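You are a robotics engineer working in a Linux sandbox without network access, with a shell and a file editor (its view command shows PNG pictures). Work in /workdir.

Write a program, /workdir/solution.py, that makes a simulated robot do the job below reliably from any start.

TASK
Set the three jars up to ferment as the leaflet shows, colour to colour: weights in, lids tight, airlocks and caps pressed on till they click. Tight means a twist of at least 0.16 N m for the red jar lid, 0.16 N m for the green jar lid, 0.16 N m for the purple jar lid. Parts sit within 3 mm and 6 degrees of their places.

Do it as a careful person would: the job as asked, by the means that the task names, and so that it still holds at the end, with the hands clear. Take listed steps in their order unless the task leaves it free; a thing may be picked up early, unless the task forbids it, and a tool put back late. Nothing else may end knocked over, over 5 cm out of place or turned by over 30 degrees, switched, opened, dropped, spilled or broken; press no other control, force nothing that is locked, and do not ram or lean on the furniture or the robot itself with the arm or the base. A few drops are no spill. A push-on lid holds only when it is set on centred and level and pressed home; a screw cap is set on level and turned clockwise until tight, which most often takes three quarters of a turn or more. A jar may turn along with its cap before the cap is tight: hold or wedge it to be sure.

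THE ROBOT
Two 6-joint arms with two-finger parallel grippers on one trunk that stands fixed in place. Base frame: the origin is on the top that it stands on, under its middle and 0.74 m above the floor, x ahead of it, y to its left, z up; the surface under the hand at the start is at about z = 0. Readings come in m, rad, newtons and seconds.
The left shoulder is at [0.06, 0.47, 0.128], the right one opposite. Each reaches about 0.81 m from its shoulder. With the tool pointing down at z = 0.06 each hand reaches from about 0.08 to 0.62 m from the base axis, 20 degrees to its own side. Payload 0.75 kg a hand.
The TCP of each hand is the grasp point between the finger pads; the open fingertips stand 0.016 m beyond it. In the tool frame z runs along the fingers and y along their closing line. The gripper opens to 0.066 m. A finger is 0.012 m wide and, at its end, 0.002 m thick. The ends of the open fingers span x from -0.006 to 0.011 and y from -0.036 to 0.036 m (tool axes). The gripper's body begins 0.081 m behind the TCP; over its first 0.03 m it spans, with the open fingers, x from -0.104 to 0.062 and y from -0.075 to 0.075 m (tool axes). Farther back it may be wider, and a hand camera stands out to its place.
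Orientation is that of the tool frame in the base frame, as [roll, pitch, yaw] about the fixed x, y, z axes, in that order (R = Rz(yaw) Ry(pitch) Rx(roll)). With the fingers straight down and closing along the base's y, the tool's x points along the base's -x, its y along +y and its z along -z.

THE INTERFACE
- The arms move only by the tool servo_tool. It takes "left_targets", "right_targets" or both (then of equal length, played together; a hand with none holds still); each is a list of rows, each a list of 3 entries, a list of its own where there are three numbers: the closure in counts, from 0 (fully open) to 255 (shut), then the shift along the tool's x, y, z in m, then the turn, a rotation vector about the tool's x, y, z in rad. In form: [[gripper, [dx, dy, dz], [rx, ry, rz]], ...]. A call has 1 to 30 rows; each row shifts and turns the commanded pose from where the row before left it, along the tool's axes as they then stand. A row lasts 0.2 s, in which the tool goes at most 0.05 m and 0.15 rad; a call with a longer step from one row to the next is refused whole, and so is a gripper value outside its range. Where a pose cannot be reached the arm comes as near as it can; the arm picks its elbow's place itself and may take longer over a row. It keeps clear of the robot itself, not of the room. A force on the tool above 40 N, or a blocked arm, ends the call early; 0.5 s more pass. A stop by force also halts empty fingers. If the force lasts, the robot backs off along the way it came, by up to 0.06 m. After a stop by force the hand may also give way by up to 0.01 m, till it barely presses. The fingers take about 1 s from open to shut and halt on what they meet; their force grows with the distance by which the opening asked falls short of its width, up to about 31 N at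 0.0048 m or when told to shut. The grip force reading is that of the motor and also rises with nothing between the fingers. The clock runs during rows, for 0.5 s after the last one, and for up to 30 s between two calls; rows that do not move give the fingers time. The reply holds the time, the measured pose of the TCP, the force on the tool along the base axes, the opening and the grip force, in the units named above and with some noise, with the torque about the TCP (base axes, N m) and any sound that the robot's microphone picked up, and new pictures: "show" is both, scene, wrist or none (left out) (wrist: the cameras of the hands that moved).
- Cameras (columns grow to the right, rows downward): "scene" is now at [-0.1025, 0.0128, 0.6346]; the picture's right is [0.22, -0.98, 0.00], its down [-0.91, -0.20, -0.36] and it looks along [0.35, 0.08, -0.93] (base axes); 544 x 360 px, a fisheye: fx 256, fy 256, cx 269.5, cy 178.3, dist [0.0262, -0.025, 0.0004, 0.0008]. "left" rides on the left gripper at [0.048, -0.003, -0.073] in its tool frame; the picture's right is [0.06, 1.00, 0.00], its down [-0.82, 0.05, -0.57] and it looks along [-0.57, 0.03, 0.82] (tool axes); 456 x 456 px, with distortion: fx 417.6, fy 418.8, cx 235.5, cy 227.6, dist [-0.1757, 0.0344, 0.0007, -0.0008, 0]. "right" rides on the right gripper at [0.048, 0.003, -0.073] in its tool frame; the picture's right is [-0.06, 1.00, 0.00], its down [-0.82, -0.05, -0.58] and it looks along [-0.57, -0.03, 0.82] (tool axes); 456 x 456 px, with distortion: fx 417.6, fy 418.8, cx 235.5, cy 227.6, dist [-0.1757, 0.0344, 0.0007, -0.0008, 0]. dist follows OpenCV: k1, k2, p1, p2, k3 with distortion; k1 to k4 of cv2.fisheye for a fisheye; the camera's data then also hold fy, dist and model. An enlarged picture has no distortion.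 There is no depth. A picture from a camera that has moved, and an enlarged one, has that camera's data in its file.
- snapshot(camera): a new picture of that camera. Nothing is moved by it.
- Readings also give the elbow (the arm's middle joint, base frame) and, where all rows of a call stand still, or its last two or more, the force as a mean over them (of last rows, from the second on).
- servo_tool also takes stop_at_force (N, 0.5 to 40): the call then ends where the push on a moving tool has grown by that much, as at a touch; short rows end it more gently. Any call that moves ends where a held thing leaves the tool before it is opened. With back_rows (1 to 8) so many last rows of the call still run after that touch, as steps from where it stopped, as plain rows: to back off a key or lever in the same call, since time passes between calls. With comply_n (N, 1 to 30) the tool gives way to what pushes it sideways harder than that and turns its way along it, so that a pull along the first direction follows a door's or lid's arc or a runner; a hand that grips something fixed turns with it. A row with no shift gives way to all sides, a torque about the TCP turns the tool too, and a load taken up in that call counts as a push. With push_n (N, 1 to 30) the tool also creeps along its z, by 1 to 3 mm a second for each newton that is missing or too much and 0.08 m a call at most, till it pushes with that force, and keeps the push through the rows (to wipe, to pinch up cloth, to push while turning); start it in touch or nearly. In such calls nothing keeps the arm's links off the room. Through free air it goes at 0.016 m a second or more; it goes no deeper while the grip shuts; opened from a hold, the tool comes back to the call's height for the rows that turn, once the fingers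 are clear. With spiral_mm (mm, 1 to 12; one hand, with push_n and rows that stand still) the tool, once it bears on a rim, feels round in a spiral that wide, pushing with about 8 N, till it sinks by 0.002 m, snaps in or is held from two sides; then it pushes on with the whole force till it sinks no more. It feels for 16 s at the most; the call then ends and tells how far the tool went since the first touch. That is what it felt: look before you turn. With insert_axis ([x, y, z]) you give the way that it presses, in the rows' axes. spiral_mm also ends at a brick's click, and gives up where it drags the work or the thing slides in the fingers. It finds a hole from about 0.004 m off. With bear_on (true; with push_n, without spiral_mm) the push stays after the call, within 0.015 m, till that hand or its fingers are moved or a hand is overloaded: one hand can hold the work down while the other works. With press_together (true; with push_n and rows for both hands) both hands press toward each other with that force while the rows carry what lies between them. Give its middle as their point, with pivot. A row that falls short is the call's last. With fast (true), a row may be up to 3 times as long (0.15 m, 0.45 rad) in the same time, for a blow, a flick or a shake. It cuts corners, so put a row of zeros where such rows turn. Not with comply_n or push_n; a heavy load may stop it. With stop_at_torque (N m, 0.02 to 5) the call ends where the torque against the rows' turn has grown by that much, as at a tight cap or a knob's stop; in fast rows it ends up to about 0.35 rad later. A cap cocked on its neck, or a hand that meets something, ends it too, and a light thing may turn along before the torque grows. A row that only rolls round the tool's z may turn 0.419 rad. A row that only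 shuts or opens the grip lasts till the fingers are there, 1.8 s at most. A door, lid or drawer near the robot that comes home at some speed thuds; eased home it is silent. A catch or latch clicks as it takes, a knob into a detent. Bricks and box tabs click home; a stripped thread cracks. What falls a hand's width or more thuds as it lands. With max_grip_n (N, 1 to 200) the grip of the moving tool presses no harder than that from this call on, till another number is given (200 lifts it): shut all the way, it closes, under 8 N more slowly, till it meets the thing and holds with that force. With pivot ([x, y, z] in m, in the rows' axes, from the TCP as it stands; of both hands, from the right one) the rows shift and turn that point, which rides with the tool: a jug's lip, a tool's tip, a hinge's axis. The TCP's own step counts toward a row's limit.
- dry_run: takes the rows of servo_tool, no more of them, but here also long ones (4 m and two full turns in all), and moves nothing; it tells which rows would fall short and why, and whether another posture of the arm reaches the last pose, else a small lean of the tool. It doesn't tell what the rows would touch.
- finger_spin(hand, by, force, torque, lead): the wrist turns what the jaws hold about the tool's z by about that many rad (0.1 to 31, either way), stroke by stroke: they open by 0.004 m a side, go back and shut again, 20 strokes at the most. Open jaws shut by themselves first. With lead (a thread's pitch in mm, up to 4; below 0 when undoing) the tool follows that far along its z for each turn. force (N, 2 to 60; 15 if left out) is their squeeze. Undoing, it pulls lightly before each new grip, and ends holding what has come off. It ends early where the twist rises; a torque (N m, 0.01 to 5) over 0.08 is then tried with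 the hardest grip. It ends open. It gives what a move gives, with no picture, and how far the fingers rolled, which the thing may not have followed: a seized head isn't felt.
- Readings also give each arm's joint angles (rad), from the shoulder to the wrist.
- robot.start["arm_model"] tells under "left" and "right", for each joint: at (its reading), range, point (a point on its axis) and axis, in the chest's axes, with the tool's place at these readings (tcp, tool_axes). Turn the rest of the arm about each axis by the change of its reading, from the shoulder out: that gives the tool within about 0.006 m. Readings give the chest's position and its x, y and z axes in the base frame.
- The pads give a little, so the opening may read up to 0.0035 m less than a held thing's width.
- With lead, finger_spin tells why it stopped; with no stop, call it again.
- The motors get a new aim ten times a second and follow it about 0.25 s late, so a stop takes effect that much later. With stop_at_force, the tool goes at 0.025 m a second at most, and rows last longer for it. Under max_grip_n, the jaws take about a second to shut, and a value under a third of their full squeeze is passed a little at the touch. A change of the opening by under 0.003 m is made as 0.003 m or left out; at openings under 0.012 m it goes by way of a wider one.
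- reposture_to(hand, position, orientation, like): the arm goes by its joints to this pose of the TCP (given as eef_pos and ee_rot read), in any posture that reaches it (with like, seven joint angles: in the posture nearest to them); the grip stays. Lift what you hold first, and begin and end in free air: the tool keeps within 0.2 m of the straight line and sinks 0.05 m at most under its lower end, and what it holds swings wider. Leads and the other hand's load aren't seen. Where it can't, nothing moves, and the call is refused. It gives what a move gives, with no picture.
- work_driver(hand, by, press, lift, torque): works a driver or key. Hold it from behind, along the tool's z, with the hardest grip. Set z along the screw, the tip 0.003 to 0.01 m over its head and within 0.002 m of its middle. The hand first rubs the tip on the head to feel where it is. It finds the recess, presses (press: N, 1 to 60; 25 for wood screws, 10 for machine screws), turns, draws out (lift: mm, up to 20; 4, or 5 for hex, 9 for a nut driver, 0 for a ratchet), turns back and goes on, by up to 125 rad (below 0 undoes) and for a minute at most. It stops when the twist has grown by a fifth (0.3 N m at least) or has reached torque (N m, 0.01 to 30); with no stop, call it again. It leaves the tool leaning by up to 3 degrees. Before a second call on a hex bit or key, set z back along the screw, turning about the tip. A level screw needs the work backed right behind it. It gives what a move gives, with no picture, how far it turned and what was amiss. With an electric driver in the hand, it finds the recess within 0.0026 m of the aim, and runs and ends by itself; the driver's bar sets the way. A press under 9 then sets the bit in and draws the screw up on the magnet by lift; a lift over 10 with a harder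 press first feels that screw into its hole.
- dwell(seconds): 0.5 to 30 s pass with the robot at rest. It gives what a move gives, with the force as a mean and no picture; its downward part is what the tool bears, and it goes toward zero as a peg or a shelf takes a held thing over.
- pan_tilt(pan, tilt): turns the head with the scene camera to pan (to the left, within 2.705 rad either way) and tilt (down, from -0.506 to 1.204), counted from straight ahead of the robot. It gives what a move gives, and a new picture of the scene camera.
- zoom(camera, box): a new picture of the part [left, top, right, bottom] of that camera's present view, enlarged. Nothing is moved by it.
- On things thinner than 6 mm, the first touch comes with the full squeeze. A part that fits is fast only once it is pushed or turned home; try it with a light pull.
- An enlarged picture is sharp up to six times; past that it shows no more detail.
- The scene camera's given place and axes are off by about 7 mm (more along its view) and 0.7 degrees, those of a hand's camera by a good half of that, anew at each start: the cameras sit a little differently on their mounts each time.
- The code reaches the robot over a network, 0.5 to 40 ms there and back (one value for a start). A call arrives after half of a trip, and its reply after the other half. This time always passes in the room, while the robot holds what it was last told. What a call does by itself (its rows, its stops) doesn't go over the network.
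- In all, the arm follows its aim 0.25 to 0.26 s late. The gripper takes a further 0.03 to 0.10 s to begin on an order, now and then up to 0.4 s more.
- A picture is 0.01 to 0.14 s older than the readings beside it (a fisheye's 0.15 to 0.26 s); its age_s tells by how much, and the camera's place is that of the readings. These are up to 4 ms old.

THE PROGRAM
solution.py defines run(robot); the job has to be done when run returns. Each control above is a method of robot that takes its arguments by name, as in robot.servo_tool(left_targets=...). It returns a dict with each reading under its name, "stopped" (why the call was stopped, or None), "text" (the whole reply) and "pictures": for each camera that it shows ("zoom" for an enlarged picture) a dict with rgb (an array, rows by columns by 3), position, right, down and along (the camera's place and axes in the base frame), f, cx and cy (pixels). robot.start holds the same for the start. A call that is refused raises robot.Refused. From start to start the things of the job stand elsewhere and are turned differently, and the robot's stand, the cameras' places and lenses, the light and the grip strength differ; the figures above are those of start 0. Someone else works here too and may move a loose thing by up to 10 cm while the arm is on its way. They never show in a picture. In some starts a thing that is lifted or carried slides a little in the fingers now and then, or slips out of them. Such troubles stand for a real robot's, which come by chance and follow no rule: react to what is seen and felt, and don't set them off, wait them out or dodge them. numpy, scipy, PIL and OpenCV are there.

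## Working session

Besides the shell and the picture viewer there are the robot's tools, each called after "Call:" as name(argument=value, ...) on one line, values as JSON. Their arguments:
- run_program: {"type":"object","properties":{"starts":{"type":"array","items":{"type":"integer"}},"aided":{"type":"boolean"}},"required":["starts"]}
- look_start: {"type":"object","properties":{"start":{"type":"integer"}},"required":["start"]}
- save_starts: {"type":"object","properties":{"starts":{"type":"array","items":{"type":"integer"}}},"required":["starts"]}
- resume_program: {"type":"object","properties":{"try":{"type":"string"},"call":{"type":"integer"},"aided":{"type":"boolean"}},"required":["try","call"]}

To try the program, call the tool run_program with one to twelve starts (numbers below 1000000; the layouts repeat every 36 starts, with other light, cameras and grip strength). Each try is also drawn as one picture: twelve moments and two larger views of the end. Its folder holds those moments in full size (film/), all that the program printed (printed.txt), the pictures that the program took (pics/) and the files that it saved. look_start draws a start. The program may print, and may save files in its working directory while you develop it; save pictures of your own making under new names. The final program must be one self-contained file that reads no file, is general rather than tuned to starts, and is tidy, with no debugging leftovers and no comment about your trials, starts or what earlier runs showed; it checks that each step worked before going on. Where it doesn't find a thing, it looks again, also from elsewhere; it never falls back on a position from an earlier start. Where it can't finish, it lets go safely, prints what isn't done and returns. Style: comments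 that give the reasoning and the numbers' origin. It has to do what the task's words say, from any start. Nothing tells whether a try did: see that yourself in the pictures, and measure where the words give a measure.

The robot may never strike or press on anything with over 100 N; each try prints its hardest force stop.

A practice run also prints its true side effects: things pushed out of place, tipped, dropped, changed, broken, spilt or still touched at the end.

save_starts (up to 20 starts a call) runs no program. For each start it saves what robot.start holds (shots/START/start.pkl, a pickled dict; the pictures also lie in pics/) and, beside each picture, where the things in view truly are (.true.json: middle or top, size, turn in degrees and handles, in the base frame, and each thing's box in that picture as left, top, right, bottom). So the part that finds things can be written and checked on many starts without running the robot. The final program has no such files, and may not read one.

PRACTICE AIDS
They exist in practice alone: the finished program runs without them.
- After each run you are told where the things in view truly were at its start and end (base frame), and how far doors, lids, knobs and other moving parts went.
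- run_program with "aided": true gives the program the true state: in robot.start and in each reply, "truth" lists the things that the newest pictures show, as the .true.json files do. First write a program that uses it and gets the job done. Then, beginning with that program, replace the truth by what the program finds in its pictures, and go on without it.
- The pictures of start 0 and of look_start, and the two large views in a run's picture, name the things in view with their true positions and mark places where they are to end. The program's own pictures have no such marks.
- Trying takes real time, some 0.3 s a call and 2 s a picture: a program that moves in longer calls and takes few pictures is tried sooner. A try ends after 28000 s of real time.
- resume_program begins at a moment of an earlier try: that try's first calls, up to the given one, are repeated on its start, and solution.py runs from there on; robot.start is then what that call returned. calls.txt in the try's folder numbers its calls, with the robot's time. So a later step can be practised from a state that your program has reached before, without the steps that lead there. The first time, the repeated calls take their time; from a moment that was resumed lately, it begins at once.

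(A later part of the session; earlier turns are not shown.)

```bash
cd /workdir && cat src/d_arm.py src/e_world.py
```

```text
# ---------------------------------------------------------------- the arms

FULL_OPENING = 0.066
# Spread of the errors of an arm's readings: offsets of the joints, their sag
# per N m, the place of the arm's foot and of the tool, and then the place and
# turn of the camera on its mount.
ARM_SPREAD = np.r_[np.array([1.2, 0.8, 0.8, 3.5, 2, 1.6]) * DEG, np.array([0.06, 0.18, 0.25, 0.35]) * DEG,
                   np.array([16, 10, 4, 1.2, 1.2, 1.4]) * MM]
MOUNT_SPREAD = np.r_[np.array([3, 3, 4.5]) * MM, np.full(3, 0.35 * DEG)]
# A joint stops short of its command by its friction (rad), which grows with its
# load, and it sags under that load (both in rad per N m).
FRICTION = np.array([3.3, 10, 3.5, 2.5, 5, 3.2]) * 1e-3
LOAD_FRICTION = np.array([0, 1.6, 1.5, 4, 2, 0]) * 1e-3
SAG = np.array([0, 3.2, 1.7, 11, 6, 0]) * 1e-3
# How far a joint gives way to a push on the tool, in rad per N m.
GIVE = np.array([23, 3.8, 4.4, 13, 27, 60]) * 1e-3


def counts(opening):
    return int(np.clip(round(255 * (1 - opening / FULL_OPENING)), 0, 255))


class Arm:
    """One arm. Joint angles are those of the readings; poses are true ones."""

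    def __init__(self, robot, side):
        self.robot, self.side = robot, side
        self.error, self.mount = np.zeros(len(ARM_SPREAD)), np.zeros(6)
        self.learnt_lag = np.zeros((2, 6))
        self.grip, self.load = 0, 0.0
        self.held, self.in_hand, self.sounds = None, None, ''
        self.note(robot.start)
        self.command, self.anchored = self.q, False

    def note(self, reply):
        self.reply, self.q, self.opening = reply, read_joints(reply, self.side), reply[self.side + '_width']
        self.sounds += ''.join(line for line in reply['text'].splitlines() if line.startswith('heard'))
        return reply

    def call(self, control, **arguments):
        try:
            return self.note(getattr(self.robot, control)(**arguments))
        except self.robot.Refused as refusal:
            raise Trouble(f'{control} was refused: {refusal}') from refusal

    def offsets(self, q, error):
        return error[:6] + np.r_[0, error[6:10], 0] * weight_torque(self.side, q, self.load)

    def pose(self, q=None, error=None):
        q, error = self.q if q is None else q, self.error if error is None else error
        return shift(*error[10:13]) @ forward(self.side, q + self.offsets(q, error)) @ shift(*error[13:])

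    def joints_for(self, pose, slack=0.0):
        q = backward(self.side, shift(*-self.error[10:13]) @ pose @ shift(*-self.error[13:]))
        if q is not None:
            q = q - self.offsets(q, self.error)
        return q if in_range(q, slack) else None

    def lag(self, q, way):
        """Command less reading at which joints that move this way (-1, 0, 1) stop."""
        learnt = self.learnt_lag[0] * (1 - way) / 2 + self.learnt_lag[1] * (1 + way) / 2
        torque = weight_torque(self.side, q, self.load)
        return (FRICTION + LOAD_FRICTION * np.abs(torque)) * way - SAG * torque + learnt

    def send(self, commands, **options):
        """Plays joint commands as rows of servo_tool."""
        rows, at = [], forward(self.side, self.command)
        for q in commands:
            goal = forward(self.side, q)
            step = difference(goal, at)
            parts = int(max(np.linalg.norm(step[:3]) / 0.048, np.linalg.norm(step[3:]) / 0.145)) + 1
            for pose in [nudged(at, step * k / parts) for k in range(1, parts + 1)]:
                row, at = inverse(at) @ pose, pose
                rows.append([self.grip, row[:3, 3].tolist(), rotvec(row).tolist()])
        self.command = commands[-1]
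        for batch in np.array_split(np.arange(len(rows)), (len(rows) + 29) // 30):
            self.call('servo_tool', **{self.side + '_targets': [rows[i] for i in batch]}, **options)
            if self.reply['stopped'] or 'push_n' in options:
                self.lose_command()
            if self.reply['stopped']:
                raise Stopped(f'the {self.side} arm was stopped: {self.reply["stopped"]}')

    def lose_command(self):
        """A stop, or a call that feels its own way, leaves the command near where the arm stands."""
        self.command, self.anchored = self.q + self.lag(self.q, np.zeros(6)), False

    def follow(self, path, pace=0.025, spin=0.12, learn=True, **options):
        """Goes through a list of joint angles, at most pace m and spin rad a row and
        easing in and out, with each joint's command ahead of it by that joint's lag."""
        path = np.array([self.q, *path])
        poses = [forward(self.side, q) for q in path]
        steps = np.array([difference(b, a) for a, b in zip(poses, poses[1:])])
        cost = np.max([np.linalg.norm(steps[:, :3], axis=1) / pace, np.linalg.norm(steps[:, 3:], axis=1) / spin,
                       np.abs(np.diff(path, axis=0)).max(1) / 0.16], 0)
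        along = np.r_[0, np.cumsum(cost + 1e-6)]
        ease = min(0.3, along[-1] / 3)
        marks = np.r_[0, np.linspace(ease, along[-1] - ease, int(along[-1] - 2 * ease) + 2), along[-1]]
        if np.abs(path[-1] - path[0]).max() < 0.015 and along[-1] < 1:
            marks = along[[0, -1]]
        points = np.array([np.interp(marks, along, joint) for joint in path.T]).T
        way, rest, commands = np.zeros(6), points[0], []
        for q in points[1:]:
            moves = np.abs(q - rest) > 0.0007
            way, rest = np.where(moves, np.sign(q - rest), way), np.where(moves, q, rest)
            commands.append(q + self.lag(q, way))
        self.send(commands, **options)
        if learn and self.anchored:
            self.learn_lag(path[0], path[-1], way)

    def learn_lag(self, start, goal, way):
        """A joint that ended off its goal shows by how much its lag was misjudged."""
        miss = np.clip(goal - self.q, -0.012, 0.012) * np.abs(way)
        self.learnt_lag += 0.7 * miss * np.array([way < 0, way > 0])
        self.learnt_lag = np.clip(self.learnt_lag, -0.02, 0.02)

    def line(self, goal, start=None):
        """Joint angles along the straight line to a pose, or None if it leaves the reach."""
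        start = self.pose() if start is None else start
        step = difference(goal, start)
        parts = int(max(np.linalg.norm(step[:3]) / 0.012, np.linalg.norm(step[3:]) / 0.1)) + 1
        path = [self.joints_for(nudged(start, step * k / parts), 0.06) for k in range(1, parts + 1)]
        if any(q is None for q in path) or np.abs(np.diff(path, axis=0)).max(initial=0) > 1:
            return None
        return path

    def glide(self, goal, pace=0.01, **options):
        path = self.line(goal)
        if path is None:
            raise Trouble(f'the {self.side} arm cannot reach that far')
        self.follow(path, pace, **options)

    def settle(self, goal, across=0.6 * MM, height=1.2 * MM, tries=4):
        """Repeats a small move until the readings say that the tool is there."""
        for _ in range(tries):
            miss = difference(goal, self.pose())
            if np.hypot(*miss[:2]) < across and abs(miss[2]) < height and np.linalg.norm(miss[3:]) < 0.6 * DEG:
                break
            self.glide(goal)

    def bear_down(self, tool, point, force):
        """Stays at a pose and pushes straight down at a point. Each joint is told to go
        on by what it gives under that push, so the soft arm neither leans nor drifts."""
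        q = self.joints_for(tool, 0.06)
        if q is None:
            raise Trouble(f'the {self.side} arm cannot reach that far')
        torque = jacobian(self.side, q).T @ np.r_[-EZ, np.cross(EZ, point - tool[:3, 3])]
        command = q + self.lag(q, np.clip(torque / 0.05, -1, 1)) + GIVE * torque * force
        self.send([(self.command + command) / 2, command, command])

    def ease(self):
        self.send(list(np.linspace(self.command, self.q + self.lag(self.q, np.zeros(6)), 4)[1:]))

    def anchor(self):
        """Rows are relative, so after a stop the command is set anew by a small absolute move."""
        q = self.q + self.lag(self.q, np.zeros(6))
        pose = forward(self.side, q)
        self.call('reposture_to', hand=self.side, position=pose[:3, 3].tolist(),
                  orientation=Rotation.from_matrix(pose[:3, :3]).as_euler('xyz').tolist())
        self.command, self.anchored = q, True

    def set_grip(self, opening, **options):
        self.grip = counts(opening)
        self.send([self.command], **options)

    def view(self):
        """The hand camera's picture, with its true pose and the fingers masked out.
        It comes after a row at rest, since a picture is older than its readings."""
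        self.send([self.command], show='wrist')
        reply = self.reply
        view = View(reply['pictures'][self.side])
        view.q, view.opening = read_joints(reply, self.side), reply[self.side + '_width']
        view.given_mount = inverse(read_pose(reply, self.side)) @ view.pose
        self.locate(view)
        return view

    def locate(self, view):
        view.pose = view.mount = nudged(view.given_mount, self.mount)
        view.hidden = finger_mask(view)
        view.pose = self.pose(view.q) @ view.mount


# The outline of a finger as the hand's camera sees it (tool axes, mm, y counted
# from the pad): the tip's edge, the outer edge and the inner edge.
FINGER_OUTLINE = np.array([[(8, 0, 16), (-1.8, 0, 16)], [(8.26, 1, 16), (15.15, 17.7, -20)],
                           [(-1.8, 0, 16), (-20.2, 5.06, -35)]]) * MM


def finger_edges(opening):
    rows = []
    for (a, b), (low, high, count), normal in zip(FINGER_OUTLINE, ((0.2, 0.8, 6), (0.06, 1, 14), (0.05, 1, 16)),
                                                  ((0, -1, 0), (0.5, 0.5, 1), (0, -1, 0))):
        points = a + (b - a) * np.linspace(low, high, count)[:, None] + EY * opening / 2
        rows.append(edge_rows(points, unit(b - a), normal, True))
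    rows = np.vstack(rows)
    return np.vstack([rows, rows * ([1, -1, 1] * 3 + [1])])


def finger_mask(view):
    """The pixels that the fingers cover; the view's pose is in the tool's frame."""
    mask = np.zeros(view.size[::-1], np.uint8)
    outer, inner = (a + (b - a) * np.linspace(0, 1.25, 12)[:, None] for a, b in FINGER_OUTLINE[1:])
    for sign in (1, -1):
        pixels = view.project((np.vstack([outer[::-1], inner]) + EY * view.opening / 2) * [1, sign, 1])
        far = view.centre[0] + 900 * sign
        pixels = np.vstack([pixels, (pixels[-1, 0], 900), (far, 900), (far, pixels[0, 1])])
        cv2.fillPoly(mask, [np.round(pixels).astype(np.int32)], 1)
    return cv2.dilate(mask, np.ones((7, 7))).astype(np.float32)


# --------------------------------------------------------------- the things
# Sizes in mm. A part's frame is the one in which it ends: z up, origin under its middle.

COLOURS = ('red', 'green', 'purple')
RACK_BODY = Box((-43.7, -150, 0), (43.7, 150, 38))
POCKET_Y = {'red': 0.105, 'green': 0.0, 'purple': -0.105}
LEAFLET_LEAN = 28 * DEG


class Kind:
    """solids: what must not be bumped into. look: the piece that shows in its
    colour. spot: a point that is sure to show in that colour."""

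    def __init__(self, name, solids, look=None, spot=(0, 0, 0)):
        self.name, self.solids, self.look, self.spot = name, solids, look or solids[0], np.array(spot) * MM
        self.skin = np.vstack([solid.skin() for solid in solids])
        self.middle = (self.skin.min(0) + self.skin.max(0)) / 2
        self.extent = np.linalg.norm(self.skin - self.middle, axis=1).max()

    def edges(self, eye):
        rows = self.look.edges(eye)
        if self is AIRLOCK:
            # The cone hides the bell, and has no colour itself when seen through the body.
            body = AIRLOCK_BODY.edges(eye)
            behind = np.vstack([AIRLOCK_BELL.edges(eye), faint(body[body[:, 9] > 0]), AIRLOCK_RINGS,
                                FILL_LINE[FILL_LINE[:, 6:9] @ eye > 0]])
            rows = np.vstack([rows[~AIRLOCK_BODY.hides(rows[:, :3], eye)],
                              behind[~self.look.hides(behind[:, :3] + 0.5 * MM * EZ, eye)]])
        if self is JAR:
            rows = np.vstack([rows, faint(JAR_BODY.edges(eye)), JAR_RIM])
        return rows


RACK = Kind('rack', [RACK_BODY, Box((-13, -176, 0), (13, 176, 7))], spot=(-37, 0, 38))
BLOCK = Kind('block', [Box((-29, -97, 0), (29, 97, 22))], spot=(0, 35, 22))
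LEAFLET = Kind('leaflet', [Box((-3, -212, 0), (90, 212, 300))])
# Of a jar, the vegetables show in colour; the glass has only faint edges.
JAR_BODY = Box((-28, -28, 0), (28, 28, 85.5), 6.4)
JAR_RIM = ring(22.4, 109.7)
JAR = Kind('jar', [JAR_BODY, Lathe((24, 85), (24, 110))], Box((-25.2, -25.2, 5), (25.2, 25.2, 83), 5.2), (0, 0, 35))
WEIGHT = Kind('weight', [Lathe((17, 0), (19, 2), (19, 8), (17, 10), (7, 10), (7, 22), (5.6, 24))], spot=(0, 0, 14))
LID = Kind('lid', [Lathe((27.6, 0), (27.4, 15), (10, 15), (10, 20))], spot=(-20, 0, 15))
# An airlock shows its stem, collar, neck and cone, and a bell inside its clear body.
AIRLOCK_STEM = Lathe((2, 0), (4, 2.5), (4, 9), (8.6, 9), (8.6, 14), (6.1, 14), (6.1, 26.3), (13.8, 33.4))
AIRLOCK_BODY = Lathe((13.8, 33.6), (15.8, 35.5), (15.8, 58), (15.8, 79.4), (14.5, 80.7))
AIRLOCK_BELL = Lathe((9.1, 39.2), (9.1, 65.4), (6.7, 67.9))
AIRLOCK_RINGS, FILL_LINE = np.vstack([ring(13.8, 33.4)[::2], ring(14.5, 80.7)[::2]]), ring(15.9, 53.25 + np.arange(40) % 2)
AIRLOCK = Kind('airlock', [AIRLOCK_STEM, AIRLOCK_BODY], spot=(0, 0, 17))
CAP = Kind('cap', [Lathe((18.9, 0), (18.9, 10.5), (15.9, 14))], spot=(0, 0, 14))
# In the leaflet's order.
KINDS = (JAR, WEIGHT, LID, AIRLOCK, CAP)
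# The robot's own standing parts: the head's leaning pole and the arms' feet.
POLE = Kind('pole', [Lathe((45, 0), (45, 30), (35, 30), (35, 700))])
FOOT = Kind('foot', [Lathe((105, 0), (105, 60), (70, 80), (70, 170))])


class Thing:
    def __init__(self, kind, colour=None, pose=None):
        self.kind, self.colour, self.pose = kind, colour, pose
        self.done, self.moved, self.score = False, False, 1.0
        self.home, self.tried, self.turned = None, [], 0.0
        self.channel = {JAR: {'green': 'pickles', 'purple': 'beets'}.get(colour, colour), WEIGHT: 'glass'}.get(kind, colour)

    def __str__(self):
        return f'weight for the {self.colour} jar' if self.kind is WEIGHT else f'{self.colour} {self.kind.name}'

    @property
    def middle(self):
        return apply(self.pose, self.kind.middle)


def hand_points(opening):
    """Points on the gripper (tool axes) and the room that each needs round it."""
    z = np.array([16, 8, 0, -10, -20, -32, -44, -56, -68])
    back, front = np.interp(-z, [-16, 35, 70], [-5, -21, -26]), np.interp(-z, [-16, 20, 70], [10, 17, 22])
    inner, outer = np.interp(-z, [0, 35], [0, 4]), np.interp(-z, [-16, 20, 80], [2.5, 18.5, 42])
    finger = np.vstack([np.c_[x, y, z] for x in (back, (back + front) / 2, front) for y in (inner, outer)])
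    finger = finger * MM + EY * opening / 2
    points = np.vstack([finger, finger * [1, -1, 1], HAND_BODY])
    return points, np.where(np.arange(len(points)) < 2 * len(finger), 0, 3 * MM)


# The gripper's body: the fingers' rail, the camera, the bracket opposite to it, the motor.
HAND_BODY = np.vstack([box.skin(0.02) for box in (
    Box((-28, -75, -112), (28, 75, -81)), Box((28, -20, -105), (63, 20, -62)),
    Box((-104, -23, -135), (-28, 23, -81)), Box((-35, -40, -175), (35, 40, -112)))])


class World:
    def __init__(self):
        self.rack, self.block, self.leaflet = Thing(RACK, 'rack'), Thing(BLOCK, 'wood'), Thing(LEAFLET)
        self.table = np.array([(-0.03, -0.66), (0.7, 0.66)])
        self.parts = [Thing(kind, colour) for kind in KINDS for colour in COLOURS]
        self.fixed = [self.rack, self.block, self.leaflet, Thing(POLE, pose=turn_y(-9 * DEG)),
                      *(Thing(FOOT, pose=shift(*s[:2])) for s in SHOULDER.values())]

    def part(self, kind, colour):
        return next(p for p in self.parts if p.kind is kind and p.colour == colour)

    def distance(self, points, skip=()):
        """From each point to the nearest thing (the table aside), up to 0.09 m."""
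        result = np.full(points.shape[:-1], 0.09)
        for thing in self.fixed + self.parts:
            if thing.pose is not None and thing not in skip:
                offset = points - thing.middle
                near = np.einsum('...i,...i', offset, offset) < (thing.kind.extent + 0.09) ** 2
                local = apply(inverse(thing.pose), points[near])
                result[near] = np.min([result[near], *(solid.distance(local) for solid in thing.kind.solids)], 0)
        return result

    def clearance(self, arm, joints, opening, carried=None, skip=(), table=0.0):
        """The least room round the arm, its hand and the points that it carries,
        for each set of joint angles. Fingers and load count the table as lying
        that much lower, since they have to work right on it."""
        points, room = hand_points(opening)
        if carried is not None:
            points, room = np.vstack([points, carried]), np.r_[room, np.zeros(len(carried))]
        cloud = []
        for q in joints:
            tool, (_, _, elbow, wrist, _, _), _ = chain(arm.side, q + arm.error[:6])
            links = np.vstack([np.linspace(elbow, wrist, 9), wrist + 0.03 * tool[:3, 2]])
            cloud.append(np.vstack([apply(tool, points), links]) + arm.error[10:13])
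        cloud, room = np.array(cloud), np.r_[room, np.full(10, 0.042)]
        return (np.minimum(self.distance(cloud, skip), cloud[..., 2] + table * (room == 0)) - room).min(1)
```

```bash
cd /workdir && cat src/f_find.py src/g_route.py
```

```text
# ---------------------------------------------------------- finding things

# The step in each channel at which an outline counts as fully there.
CONTRAST = {'red': 0.15, 'green': 0.15, 'purple': 0.15, 'pickles': 0.09, 'beets': 0.045, 'glass': 0.05,
            'wood': 0.12, 'rack': 0.2}
# The contrast at which a thing counts as seen. Lids and caps can pass for each
# other and for an airlock's stem, so at first they are taken only with more.
SEEN, SURE = 0.42, {LID: 0.3, CAP: 0.35}


def outline(view, kind, pose):
    edges = kind.edges(apply(inverse(pose), view.eye))
    return placed(edges[edges[:, 9] > 0], pose)


def misfits(matches):
    return np.concatenate([((view.project(points) - found) * normals).sum(1) for view, points, found, normals in matches])


def contrast(view, thing, pose, shifts, hidden):
    """For each shift of the pose: how much of the outline has the thing's
    colour just inside it and not just outside, from 0 to 1."""
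    edges = outline(view, thing.kind, pose)
    edges = edges[::len(edges) // 100 + 1]
    pixels, normals = across(view, edges)
    gap = normals * 2.2 * MM * view.focal[0] / ((pose[:3, 3] - view.eye) @ view.pose[:3, 2])
    pixels = view.project(edges[:, :3] + shifts[:, None])
    channel, full, weights = view.channel(thing.channel), CONTRAST[thing.channel], None
    if thing.kind is AIRLOCK:
        # The bell is pale behind the clear body, and counts less.
        bell = apply(inverse(pose), edges[:, :3])[:, 2] > 36 * MM
        full, weights = np.where(bell, 0.3 * full, full), np.where(bell, 0.6, 1)
    inner, outer = sample(channel, pixels - gap), sample(channel, pixels + gap)
    step = np.clip((np.minimum(inner, 2.5 * full) - np.maximum(outer, -0.5 * full)) / full, -0.3, 1)
    return np.average(np.where(view.shows(pixels) & (sample(hidden, pixels - gap) < 0.5), step, 0.2), 1, weights)


def lying(heading, pitch=0.0, height=16 * MM):
    """An airlock on its side, the axis at its middle so high, its open end raised by pitch."""
    return shift(z=height) @ turn_z(heading) @ turn_y(np.pi / 2 - pitch) @ shift(z=-AIRLOCK.middle[2])


def attitudes(kind, lean):
    """The ways in which a thing may rest on the table."""
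    if kind is AIRLOCK:
        return [lying(heading * DEG, lean[0] * DEG, lean[1] * MM) for heading in range(0, 360, 10)]
    turns = {JAR: range(0, 90, 10), BLOCK: range(0, 180, 4), RACK: [0]}.get(kind, [0])
    return [turn_z(angle * DEG) for angle in turns]


def highest(candidates):
    return max(candidates, key=lambda c: c[1], default=(None, 0.0))


def search(view, thing, world, hidden, near=None, radius=0.0, lean=(0, 16)):
    """The pose on the table that fits the picture best, and its contrast."""
    kind, poses = thing.kind, attitudes(thing.kind, lean)
    low, high = world.table if near is None else np.clip([near[:2] - radius, near[:2] + radius], *world.table)
    pitch = 4 * MM if kind in (JAR, BLOCK, RACK) else 2.5 * MM
    spots = grid(np.arange(low[0], high[0], pitch), np.arange(low[1], high[1], pitch), [apply(poses[0], kind.spot)[2]])
    pixels = view.project(spots)
    # A jar's neck pales its contents in a ring, so three heights are tried.
    probes = spots[:, None] + EZ * np.array([-0.025, 0, 0.04] if kind is JAR else [0])[:, None]
    coloured = sample(view.channel(thing.channel), view.project(probes)).max(1) > 0.5 * CONTRAST[thing.channel]
    covered = hidden.copy()
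    if world.leaflet.pose is not None:
        blank(view, covered, world.leaflet)
    spots = spots[coloured & view.shows(pixels) & (sample(covered, pixels) < 0.5)]
    if kind is not RACK:
        spots = spots[world.distance(spots, [world.block, *world.parts]) > 3 * MM]
    cells = np.unique(np.round(spots[:, :2] / 0.07) @ [1, 1000], return_inverse=True)[1]

    def best(pose, shifts):
        scores = contrast(view, thing, pose, shifts, hidden)
        return frame(shifts[scores.argmax()]) @ pose, scores.max()

    def polished(pose):
        steps = np.linspace(-0.75, 0.75, 7) * pitch
        turns = [0] if len(poses) == 1 else np.linspace(-6, 6, 5) * DEG
        middle = pose @ shift(*kind.spot)
        return highest(best(nudged(middle, np.r_[0, 0, 0, 0, 0, turn]) @ shift(*-kind.spot), grid(steps, steps, [0]))
                       for turn in turns)
    coarse = [highest(best(frame(group.mean(0) - apply(attitude, kind.spot)) @ attitude, group - group.mean(0))
                      for attitude in poses) for group in (spots[cells == cell] for cell in np.unique(cells))]
    return highest(polished(pose) for pose, _ in sorted(coarse, key=lambda c: -c[1])[:3])


# How far from a guess an edge is sought, in mm, round by round.
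COARSE, FINE = (3, 2, 2, 1.2, 0.8, 0.6), (0.9, 0.7, 0.5, 0.4)


def refine(views, thing, pose, spread, world=None, reaches=COARSE):
    """Fits the pose to the edges in the views, by steps about the thing's middle
    of about the given spread. Returns the pose and the share of the outline in
    view that then lies on an edge. Edges are first taken in the thing's colour,
    which ignores shadows, and last in all colours, which is sharper."""
    kind = thing.kind
    middle, back, step = pose @ shift(*kind.middle), shift(*-kind.middle), np.zeros(6)
    for reach in np.array(reaches) * MM:
        pose, matches, count = nudged(middle, step) @ back, [], 0
        fine = reach < 1 * MM
        for view in views:
            edges = kind.edges(apply(inverse(pose), view.eye))
            edges = edges if fine else edges[edges[:, 9] > 0]
            points = apply(pose, edges[:, :3])
            seen = view.shows(view.project(points))
            if world is not None:
                sight = points[:, None] + unit(view.eye - points)[:, None] * np.arange(4, 130, 5)[:, None] * MM
                seen &= world.distance(sight, [thing]).min(1) > 0
            if not seen.any():
                continue
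            edges = edges[seen]
            pixels = max(reach * view.focal[0] / ((middle[:3, 3] - view.eye) @ view.pose[:3, 2]), 1.5)
            found, normals, steps = match_edges(view, placed(edges, pose), round(2 * pixels) / 2, None if fine else thing.channel)
            good = steps > (0.035 if fine else 0.15 * CONTRAST[thing.channel])
            matches.append((view, edges[good, :3], found[good], normals[good], edges[good, 9] > 0))
            count += edges[:, 9].sum()
        if sum(len(m[1]) for m in matches) < 12:
            return pose, 0.0

        def residuals(x):
            moved = nudged(middle, x) @ back
            return misfits([(m[0], apply(moved, m[1]), m[2], m[3]) for m in matches])
        step, _ = solve(residuals, step, 0, spread, max(pixels / 3, 0.6), 3)
    close = np.abs(residuals(step)) < 1
    return nudged(middle, step) @ back, (close & np.concatenate([m[4] for m in matches])).sum() / max(count, 25)


def support(view, kind, pose, steps, gap):
    """For each small step (shift, turn about the thing's middle) from the pose: the
    share of the thing's edges that lie within gap pixels of a step of colour."""
    edges = placed(kind.edges(apply(inverse(pose), view.eye)), pose)
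    edges = edges[view.shows(view.project(edges[:, :3]))]
    if len(edges) < 12:
        return np.zeros(len(steps))
    edges, middle = edges[::len(edges) // 120 + 1], apply(pose, kind.middle)
    turns = Rotation.from_rotvec(steps[:, 3:]).as_matrix()
    pixels = view.project((edges[:, :3] - middle) @ turns.transpose(0, 2, 1) + middle + steps[:, None, :3])
    gap = gap * across(view, edges)[1]
    step = np.linalg.norm(sample(view.rgb, pixels + gap) - sample(view.rgb, pixels - gap), axis=-1)
    return np.where(view.shows(pixels), step / (step + 0.05), 0.4).mean(1)


def resting(kind, height=1.5 * MM):
    """How far a thing on the table may be off a first guess, for refine()."""
    return np.array([5 * MM, 5 * MM, height, 0.15 * DEG, 0.15 * DEG, (6 if kind in (JAR, AIRLOCK, BLOCK, RACK) else 0.01) * DEG])


def blank(view, hidden, thing):
    """Marks the pixels that a known thing covers, so that nothing else is made of them."""
    for solid in thing.kind.solids:
        points = apply(thing.pose, solid.skin())
        pixels = view.project(points[unit(points - view.eye) @ view.pose[:3, 2] > 0.3])
        if len(pixels):
            hull = cv2.convexHull(np.round(pixels).astype(np.int32))
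            cv2.fillConvexPoly(hidden, hull, 1)
            cv2.polylines(hidden, [hull], True, 1, 5)


def find_table(view, world):
    """Draws the table's bounds in to where the map stops being white."""
    x, y = np.arange(0.2, 0.75, 0.004), np.arange(-0.72, 0.72, 0.004)
    rgb = sample(view.rgb, view.project(grid(x, y, [0]))).reshape(len(x), len(y), 3)
    white = (rgb.min(2) > 0.6) & (np.ptp(rgb, axis=2) < 0.15)
    off = y[(white[x < 0.6].mean(0) < 0.3) & (np.abs(y) > 0.45)]
    beyond = x[(white[:, np.abs(y) < 0.5].mean(1) < 0.5) & (x > 0.55)]
    world.table[:, 1] = off[off < 0].max(initial=-0.7) + 0.01, off[off > 0].min(initial=0.7) - 0.01
    world.table[1, 0] = beyond.min(initial=0.72) - 0.01


def find_leaflet(view):
    """By its print: the digits 5 and 6 and two dark drawings of the rack, with
    blank paper round them (mm to the left of its middle, and up the sheet)."""
    marks = np.array([(191, 127), (91, 127), (25, 57), (0, 53), (-25, 49), (-120, 67), (-150, 67), (-180, 67),
                      (0, 20), (-150, 30), (-150, 100), (-50, 125), (-100, 40), (150, 12), (60, 100), (30, 125)])
    points = apply(turn_y(LEAFLET_LEAN), np.c_[np.zeros(len(marks)), marks] * MM)
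    dark = cv2.GaussianBlur(view.channel('dark'), (0, 0), 4)
    places, best, best_pose = grid(np.arange(0.36, 0.7, 0.004), np.arange(-0.35, 0.35, 0.004), [0]), 0, None
    for angle in np.arange(-30, 31, 2) * DEG:
        values = sample(dark, view.project(places[:, None] + apply(turn_z(angle), points)))
        scores = np.sort(values[:, :8])[:, 1:6].mean(1) - np.sort(values[:, 8:])[:, 2:7].mean(1)
        if scores.max() > best:
            best, best_pose = scores.max(), frame(places[scores.argmax()]) @ turn_z(angle) @ turn_y(LEAFLET_LEAN)
    return best_pose, best


class Head:
    """The scene camera, turned so that it sees the whole table."""

    def __init__(self, robot):
        self.robot, self.correction = robot, np.zeros(6)
        self.wide = View(robot.pan_tilt(pan=0, tilt=1.1)['pictures']['scene'])

    def zoom(self, centre, side):
        corner = np.clip(centre - side / 2, 0, self.wide.size - side)
        return self.robot.zoom(camera='scene', box=[int(k) for k in (*corner, *(corner + side))])['pictures']['zoom']

    def map(self):
        corners = self.wide.project(grid([0, 0.3, 0.64], [-0.62, 0, 0.62], [0, 0.1]))
        low, high = corners.min(0), corners.max(0)
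        side = ((high - low) / [4, 2]).max() + 6
        centres = grid(*[np.linspace(a + side / 2, b - side / 2, n) for a, b, n in zip(low, high, (4, 2))])
        view = table_map([self.zoom(centre, side) for centre in centres])
        view.pose = nudged(view.pose, self.correction)
        return view

    def close_up(self, point):
        view = View(self.zoom(self.wide.project(point), 70))
        view.pose = nudged(view.pose, self.correction)
        return view

    def find_rack(self, view, world):
        """The rack fixes the frame of all later work. It is level and on the
        table, which also corrects the height and lean of this camera."""
        rack, given = world.rack, view.pose
        rack.pose, score = search(view, rack, world, view.hidden, np.array([0.3, 0]), 0.25)
        if score < 0.5:
            raise Trouble('the rack was not found')
        start, x = rack.pose, np.zeros(6)

        def residuals(x):
            self.correction = np.r_[0, 0, x[3:], 0]
            view.pose, rack.pose = nudged(given, self.correction), nudged(start, np.r_[x[:2], 0, 0, 0, x[2]])
            return misfits([(view, apply(rack.pose, local), found, normals)])
        for reach in (8, 5, 3, 2, 2):
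            _, points, found, normals = match_rack(view, rack, reach)
            local = apply(inverse(rack.pose), points)
            x, _ = solve(residuals, x, 0, np.array([0.03, 0.03, 3 * DEG, 0.008, 0.7 * DEG, 0.7 * DEG]), max(reach / 4, 0.4))
            residuals(x)


def match_rack(view, rack, reach):
    """A side of the rack that is seen at a glancing angle mirrors the table, so its foot is left out."""
    eye = apply(inverse(rack.pose), view.eye)
    edges = RACK.edges(eye)
    facing = (unit(eye - edges[:, :3]) * unit(edges[:, 6:9] * [1, 1, 0])).sum(1)
    edges = placed(edges[((edges[:, 2] > 37 * MM) | (facing > 0.3)) & ((edges[:, 9] > 0) | (reach <= 2))], rack.pose)
    found, normals, steps = match_edges(view, edges, reach, 'rack' if reach > 2 else None)
    return view, edges[steps > 0.06, :3], found[steps > 0.06], normals[steps > 0.06]


def in_block(view, thing, world, hidden):
    """An airlock may still stand in one of the block's three holes, on its collar."""
    shifts = grid([0], [-0.07, 0, 0.07], [0]) @ world.block.pose[:3, :3].T
    pose = world.block.pose @ shift(z=13 * MM)
    scores = contrast(view, thing, pose, shifts, hidden)
    return frame(shifts[scores.argmax()]) @ pose, scores.max()


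def survey(view, world, things):
    """Finds the things in a map of the table, the surest kinds first. One that
    does not show keeps the place where it was last seen."""
    hidden = view.hidden.copy()
    for thing in [world.rack, *world.parts]:
        if thing.pose is not None and thing not in things:
            blank(view, hidden, thing)
    found = {}

    def take(thing, pose, score):
        found[thing], thing.pose = score, pose
        if thing.kind is not BLOCK:
            blank(view, hidden, thing)
    things = sorted(things, key=lambda t: (BLOCK, JAR, LID, CAP, AIRLOCK, WEIGHT).index(t.kind))
    nearby = grid(*[np.linspace(-3, 3, 7) * MM] * 2, [0])
    for thing in (t for t in things if t.pose is not None):
        score = contrast(view, thing, thing.pose, nearby, hidden).max()
        if score > max(SEEN, thing.score - 0.15):
            take(thing, thing.pose, score)
    for sure in (True, False):
        for thing in (t for t in things if t not in found):
            pose, score = search(view, thing, world, hidden)
            if thing.kind is AIRLOCK and world.block.pose is not None:
                pose, score = highest([(pose, score), in_block(view, thing, world, hidden)])
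            if score > (SURE.get(thing.kind, 0) if sure else 0) + SEEN:
                take(thing, refine([view], thing, pose, resting(thing.kind, 0.1 * MM))[0], score)
                thing.score = score
    return found


# ------------------------------------------------------------------ routes

TRAVEL_ROOM = 0.018
# An empty hand crosses the table at least this high, in case a jar has been moved into its way.
OVER_JARS = 0.145


def carried_points(arm):
    return None if arm.held is None else apply(arm.in_hand, arm.held.kind.skin)


def raised(arm, q, height, inward):
    """The way from q straight up to a height, drawn toward the shoulder by at least inward."""
    start = arm.pose(q)
    toward = unit((SHOULDER[arm.side] - start[:3, 3]) * [1, 1, 0])
    for pull in inward + np.array([0, 0.02, 0.05, 0.09]):
        path = arm.line(nudged(start, np.r_[toward * pull + EZ * max(height - start[2, 3], 0), 0, 0, 0]), start)
        if path is not None:
            return [q, *path]
    return None


def swing(arm, start, goal):
    """The way by the joints; an open jar is kept upright along it."""
    path = list(np.linspace(start, goal, int(np.abs(goal - start).max() / 0.04) + 2))
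    if arm.held is not None and arm.held.kind is JAR:
        for i in range(1, len(path) - 1):
            pose = arm.pose(path[i])
            q = arm.joints_for(nudged(pose, np.r_[0, 0, 0, np.cross((pose @ arm.in_hand)[:3, 2], EZ)]))
            if q is None or np.abs(q - path[i]).max() > 0.6:
                return None
            path[i] = q
    return path


def route(world, arm, goal, opening):
    """The lowest clear way to the goal: up, across, down. Low, so that whatever
    slips from the fingers falls as short a way as can be."""
    carried = carried_points(arm)
    at_ends = world.clearance(arm, [arm.q, goal], opening, carried)
    ends = np.array([arm.pose()[:3, 3], arm.pose(goal)[:3, 3]])
    best, best_room = None, -np.inf
    lowest = ends[:, 2].min()
    if carried is None and np.linalg.norm(ends[1] - ends[0]) > 0.08:
        lowest = max(lowest, OVER_JARS)
    heights = np.arange(lowest, max(lowest + 0.01, 0.36), 0.02)
    for height, inward in sorted(itertools.product(heights, (0, 0.06, 0.14)), key=lambda c: c[0] + 1.5 * c[1]):
        up, down = raised(arm, arm.q, height, inward), raised(arm, goal, height, inward)
        over = up and down and swing(arm, up[-1], down[-1])
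        if not over:
            continue
        path = up + over[1:-1] + down[::-1]
        # Near its ends the way can have no more room than the ends have.
        gone = np.linalg.norm(np.array([arm.pose(q)[:3, 3] for q in path])[:, None] - ends, axis=2)
        needed = np.minimum((at_ends - 2 * MM + 0.15 * gone).min(1), TRAVEL_ROOM)
        room = (world.clearance(arm, path, opening, carried) - needed).min()
        if room >= 0:
            return path[1:]
        if room > best_room:
            best, best_room = path[1:], room
    if best_room < -0.012:
        raise Trouble(f'no clear way for the {arm.side} arm')
    return best


def travel(world, arm, goal, **options):
    if not arm.anchored:
        arm.anchor()
    arm.follow(route(world, arm, goal, max(arm.opening, FULL_OPENING * (1 - arm.grip / 255))), **options)


def parking(arm):
    """High up beside the table, out of the head's sight of it and of the other arm's way."""
    return np.array([0.45 * np.sign(SHOULDER[arm.side][1]), -0.78, 1.87, 0, 1.75, 0])


def park(world, arm):
    if np.abs(arm.q - parking(arm)).max() > 0.1:
        travel(world, arm, parking(arm), pace=0.035)


# ------------------------------------------------------------- calibration
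# The hands truly lie degrees off their readings. The rack is screwed down and
# of known size, so each arm looks at it from several sides, and the errors of
# its joints are fitted to those pictures. The fingers' edges, seen in the same
# pictures, tell how the camera sits on the hand.

CAMERA = frame((0.048, 0, -0.073)) @ turn_y(-34.8 * DEG)


def calibration_postures(world, arm, count):
    """Clear postures with the rack in view, as unlike each other as can be."""
    random, found = np.random.default_rng(0), []
    for _ in range(1500):
        heading, tilt, roll, along, far = random.uniform((-np.pi, 0, -np.pi, -0.1, 0.19), (np.pi, 1.05, np.pi, 0.1, 0.3))
        camera = turn_z(heading) @ turn_y(np.pi - tilt) @ turn_z(roll) @ CAMERA
        camera[:3, 3] = apply(world.rack.pose, (0, along, 0.03)) - far * camera[:3, 2]
        q = arm.joints_for(camera @ inverse(CAMERA)) if camera[2, 2] < -0.6 else None
        if q is not None and q[2] > 0.6 and q[4] > 0.5 and abs(q[3]) < 1.2:
            found.append(q)
    found = np.array(found)[world.clearance(arm, found, FULL_OPENING) > 0.04]
    if len(found) < count:
        raise Trouble(f'the {arm.side} arm has no clear view of the rack')
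    scaled, chosen = found / found.std(0), [0]
    while len(chosen) < count:
        chosen.append(np.linalg.norm(scaled[:, None] - scaled[chosen], axis=2).min(1).argmax())
    return sorted(found[chosen], key=lambda q: q[5])


def fit_mount(arm, views):
    for reach in (25, 14, 8, 5, 3, 2):
        matches = []
        for view in views:
            view.pose, edges = nudged(view.given_mount, arm.mount), finger_edges(view.opening)
            view.hidden = np.zeros_like(view.hidden)
            found, normals, steps = match_edges(view, edges, reach, 'dark')
            matches.append((view, edges[steps > 0.3, :3], found[steps > 0.3], normals[steps > 0.3]))

        def residuals(mount):
            for view in views:
                view.pose = nudged(view.given_mount, mount)
            return misfits(matches)
        arm.mount, _ = solve(residuals, arm.mount, 0, MOUNT_SPREAD, max(reach / 3, 0.4))
    for view in views:
        arm.locate(view)


def aim_at_rack(view, rack):
    """Turns and shifts one view until the rack's outline lies on the picture."""
    start, edges = view.pose, outline(view, RACK, rack.pose)
    wood = cv2.GaussianBlur(view.channel('rack'), (0, 0), 2)
    turns = Rotation.from_rotvec(grid(*[np.arange(-7, 7.1, 1) * DEG] * 3))
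    axes = turns.as_matrix() @ start[:3, :3]
    inner, outer = (view.lens((edges[:, :3] + side * 3 * MM * edges[:, 6:9] - view.eye) @ axes) for side in (-1, 1))
    score = ((sample(wood, inner) - sample(wood, outer)) * view.shows(outer)).sum(1)
    step = np.r_[0, 0, 0, turns.as_rotvec()[score.argmax()]]
    for reach in (12, 8, 5, 3):
        view.pose = nudged(start, step)
        match = match_rack(view, rack, reach)

        def residuals(x):
            view.pose = nudged(start, x)
            return misfits([match])
        step, _ = solve(residuals, step, 0, np.r_[np.full(3, 0.015), np.full(3, 0.08)], reach / 4)
    return match


def fit_arm(arm, views, rack):
    """Returns how far the rack's edges lie off the fit in each view, in pixels."""
    matches = [aim_at_rack(view, rack) for view in views]

    def residuals(error):
        for view in views:
            view.pose = arm.pose(view.q, error) @ view.mount
        return misfits(matches)
    for scale, reach in ((20, 0), (6, 0), (2, 6), (1, 3), (0.6, 2), (0.5, 0)):
        arm.error, _ = solve(residuals, arm.error, 0, ARM_SPREAD, scale)
        residuals(arm.error)
        if reach:
            matches = [match_rack(view, rack, reach) for view in views]
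    return np.array([np.median(np.abs(misfits([m]))) if len(m[1]) > 20 else np.inf for m in matches])


def calibrate(world, arm):
    views = []
    for i, q in enumerate(calibration_postures(world, arm, 12)):
        arm.grip = counts((0.066, 0.04, 0.055, 0.025)[i % 4])
        travel(world, arm, q)
        views.append(arm.view())
    fit_mount(arm, views)
    return fit_arm(arm, views, world.rack), views
```

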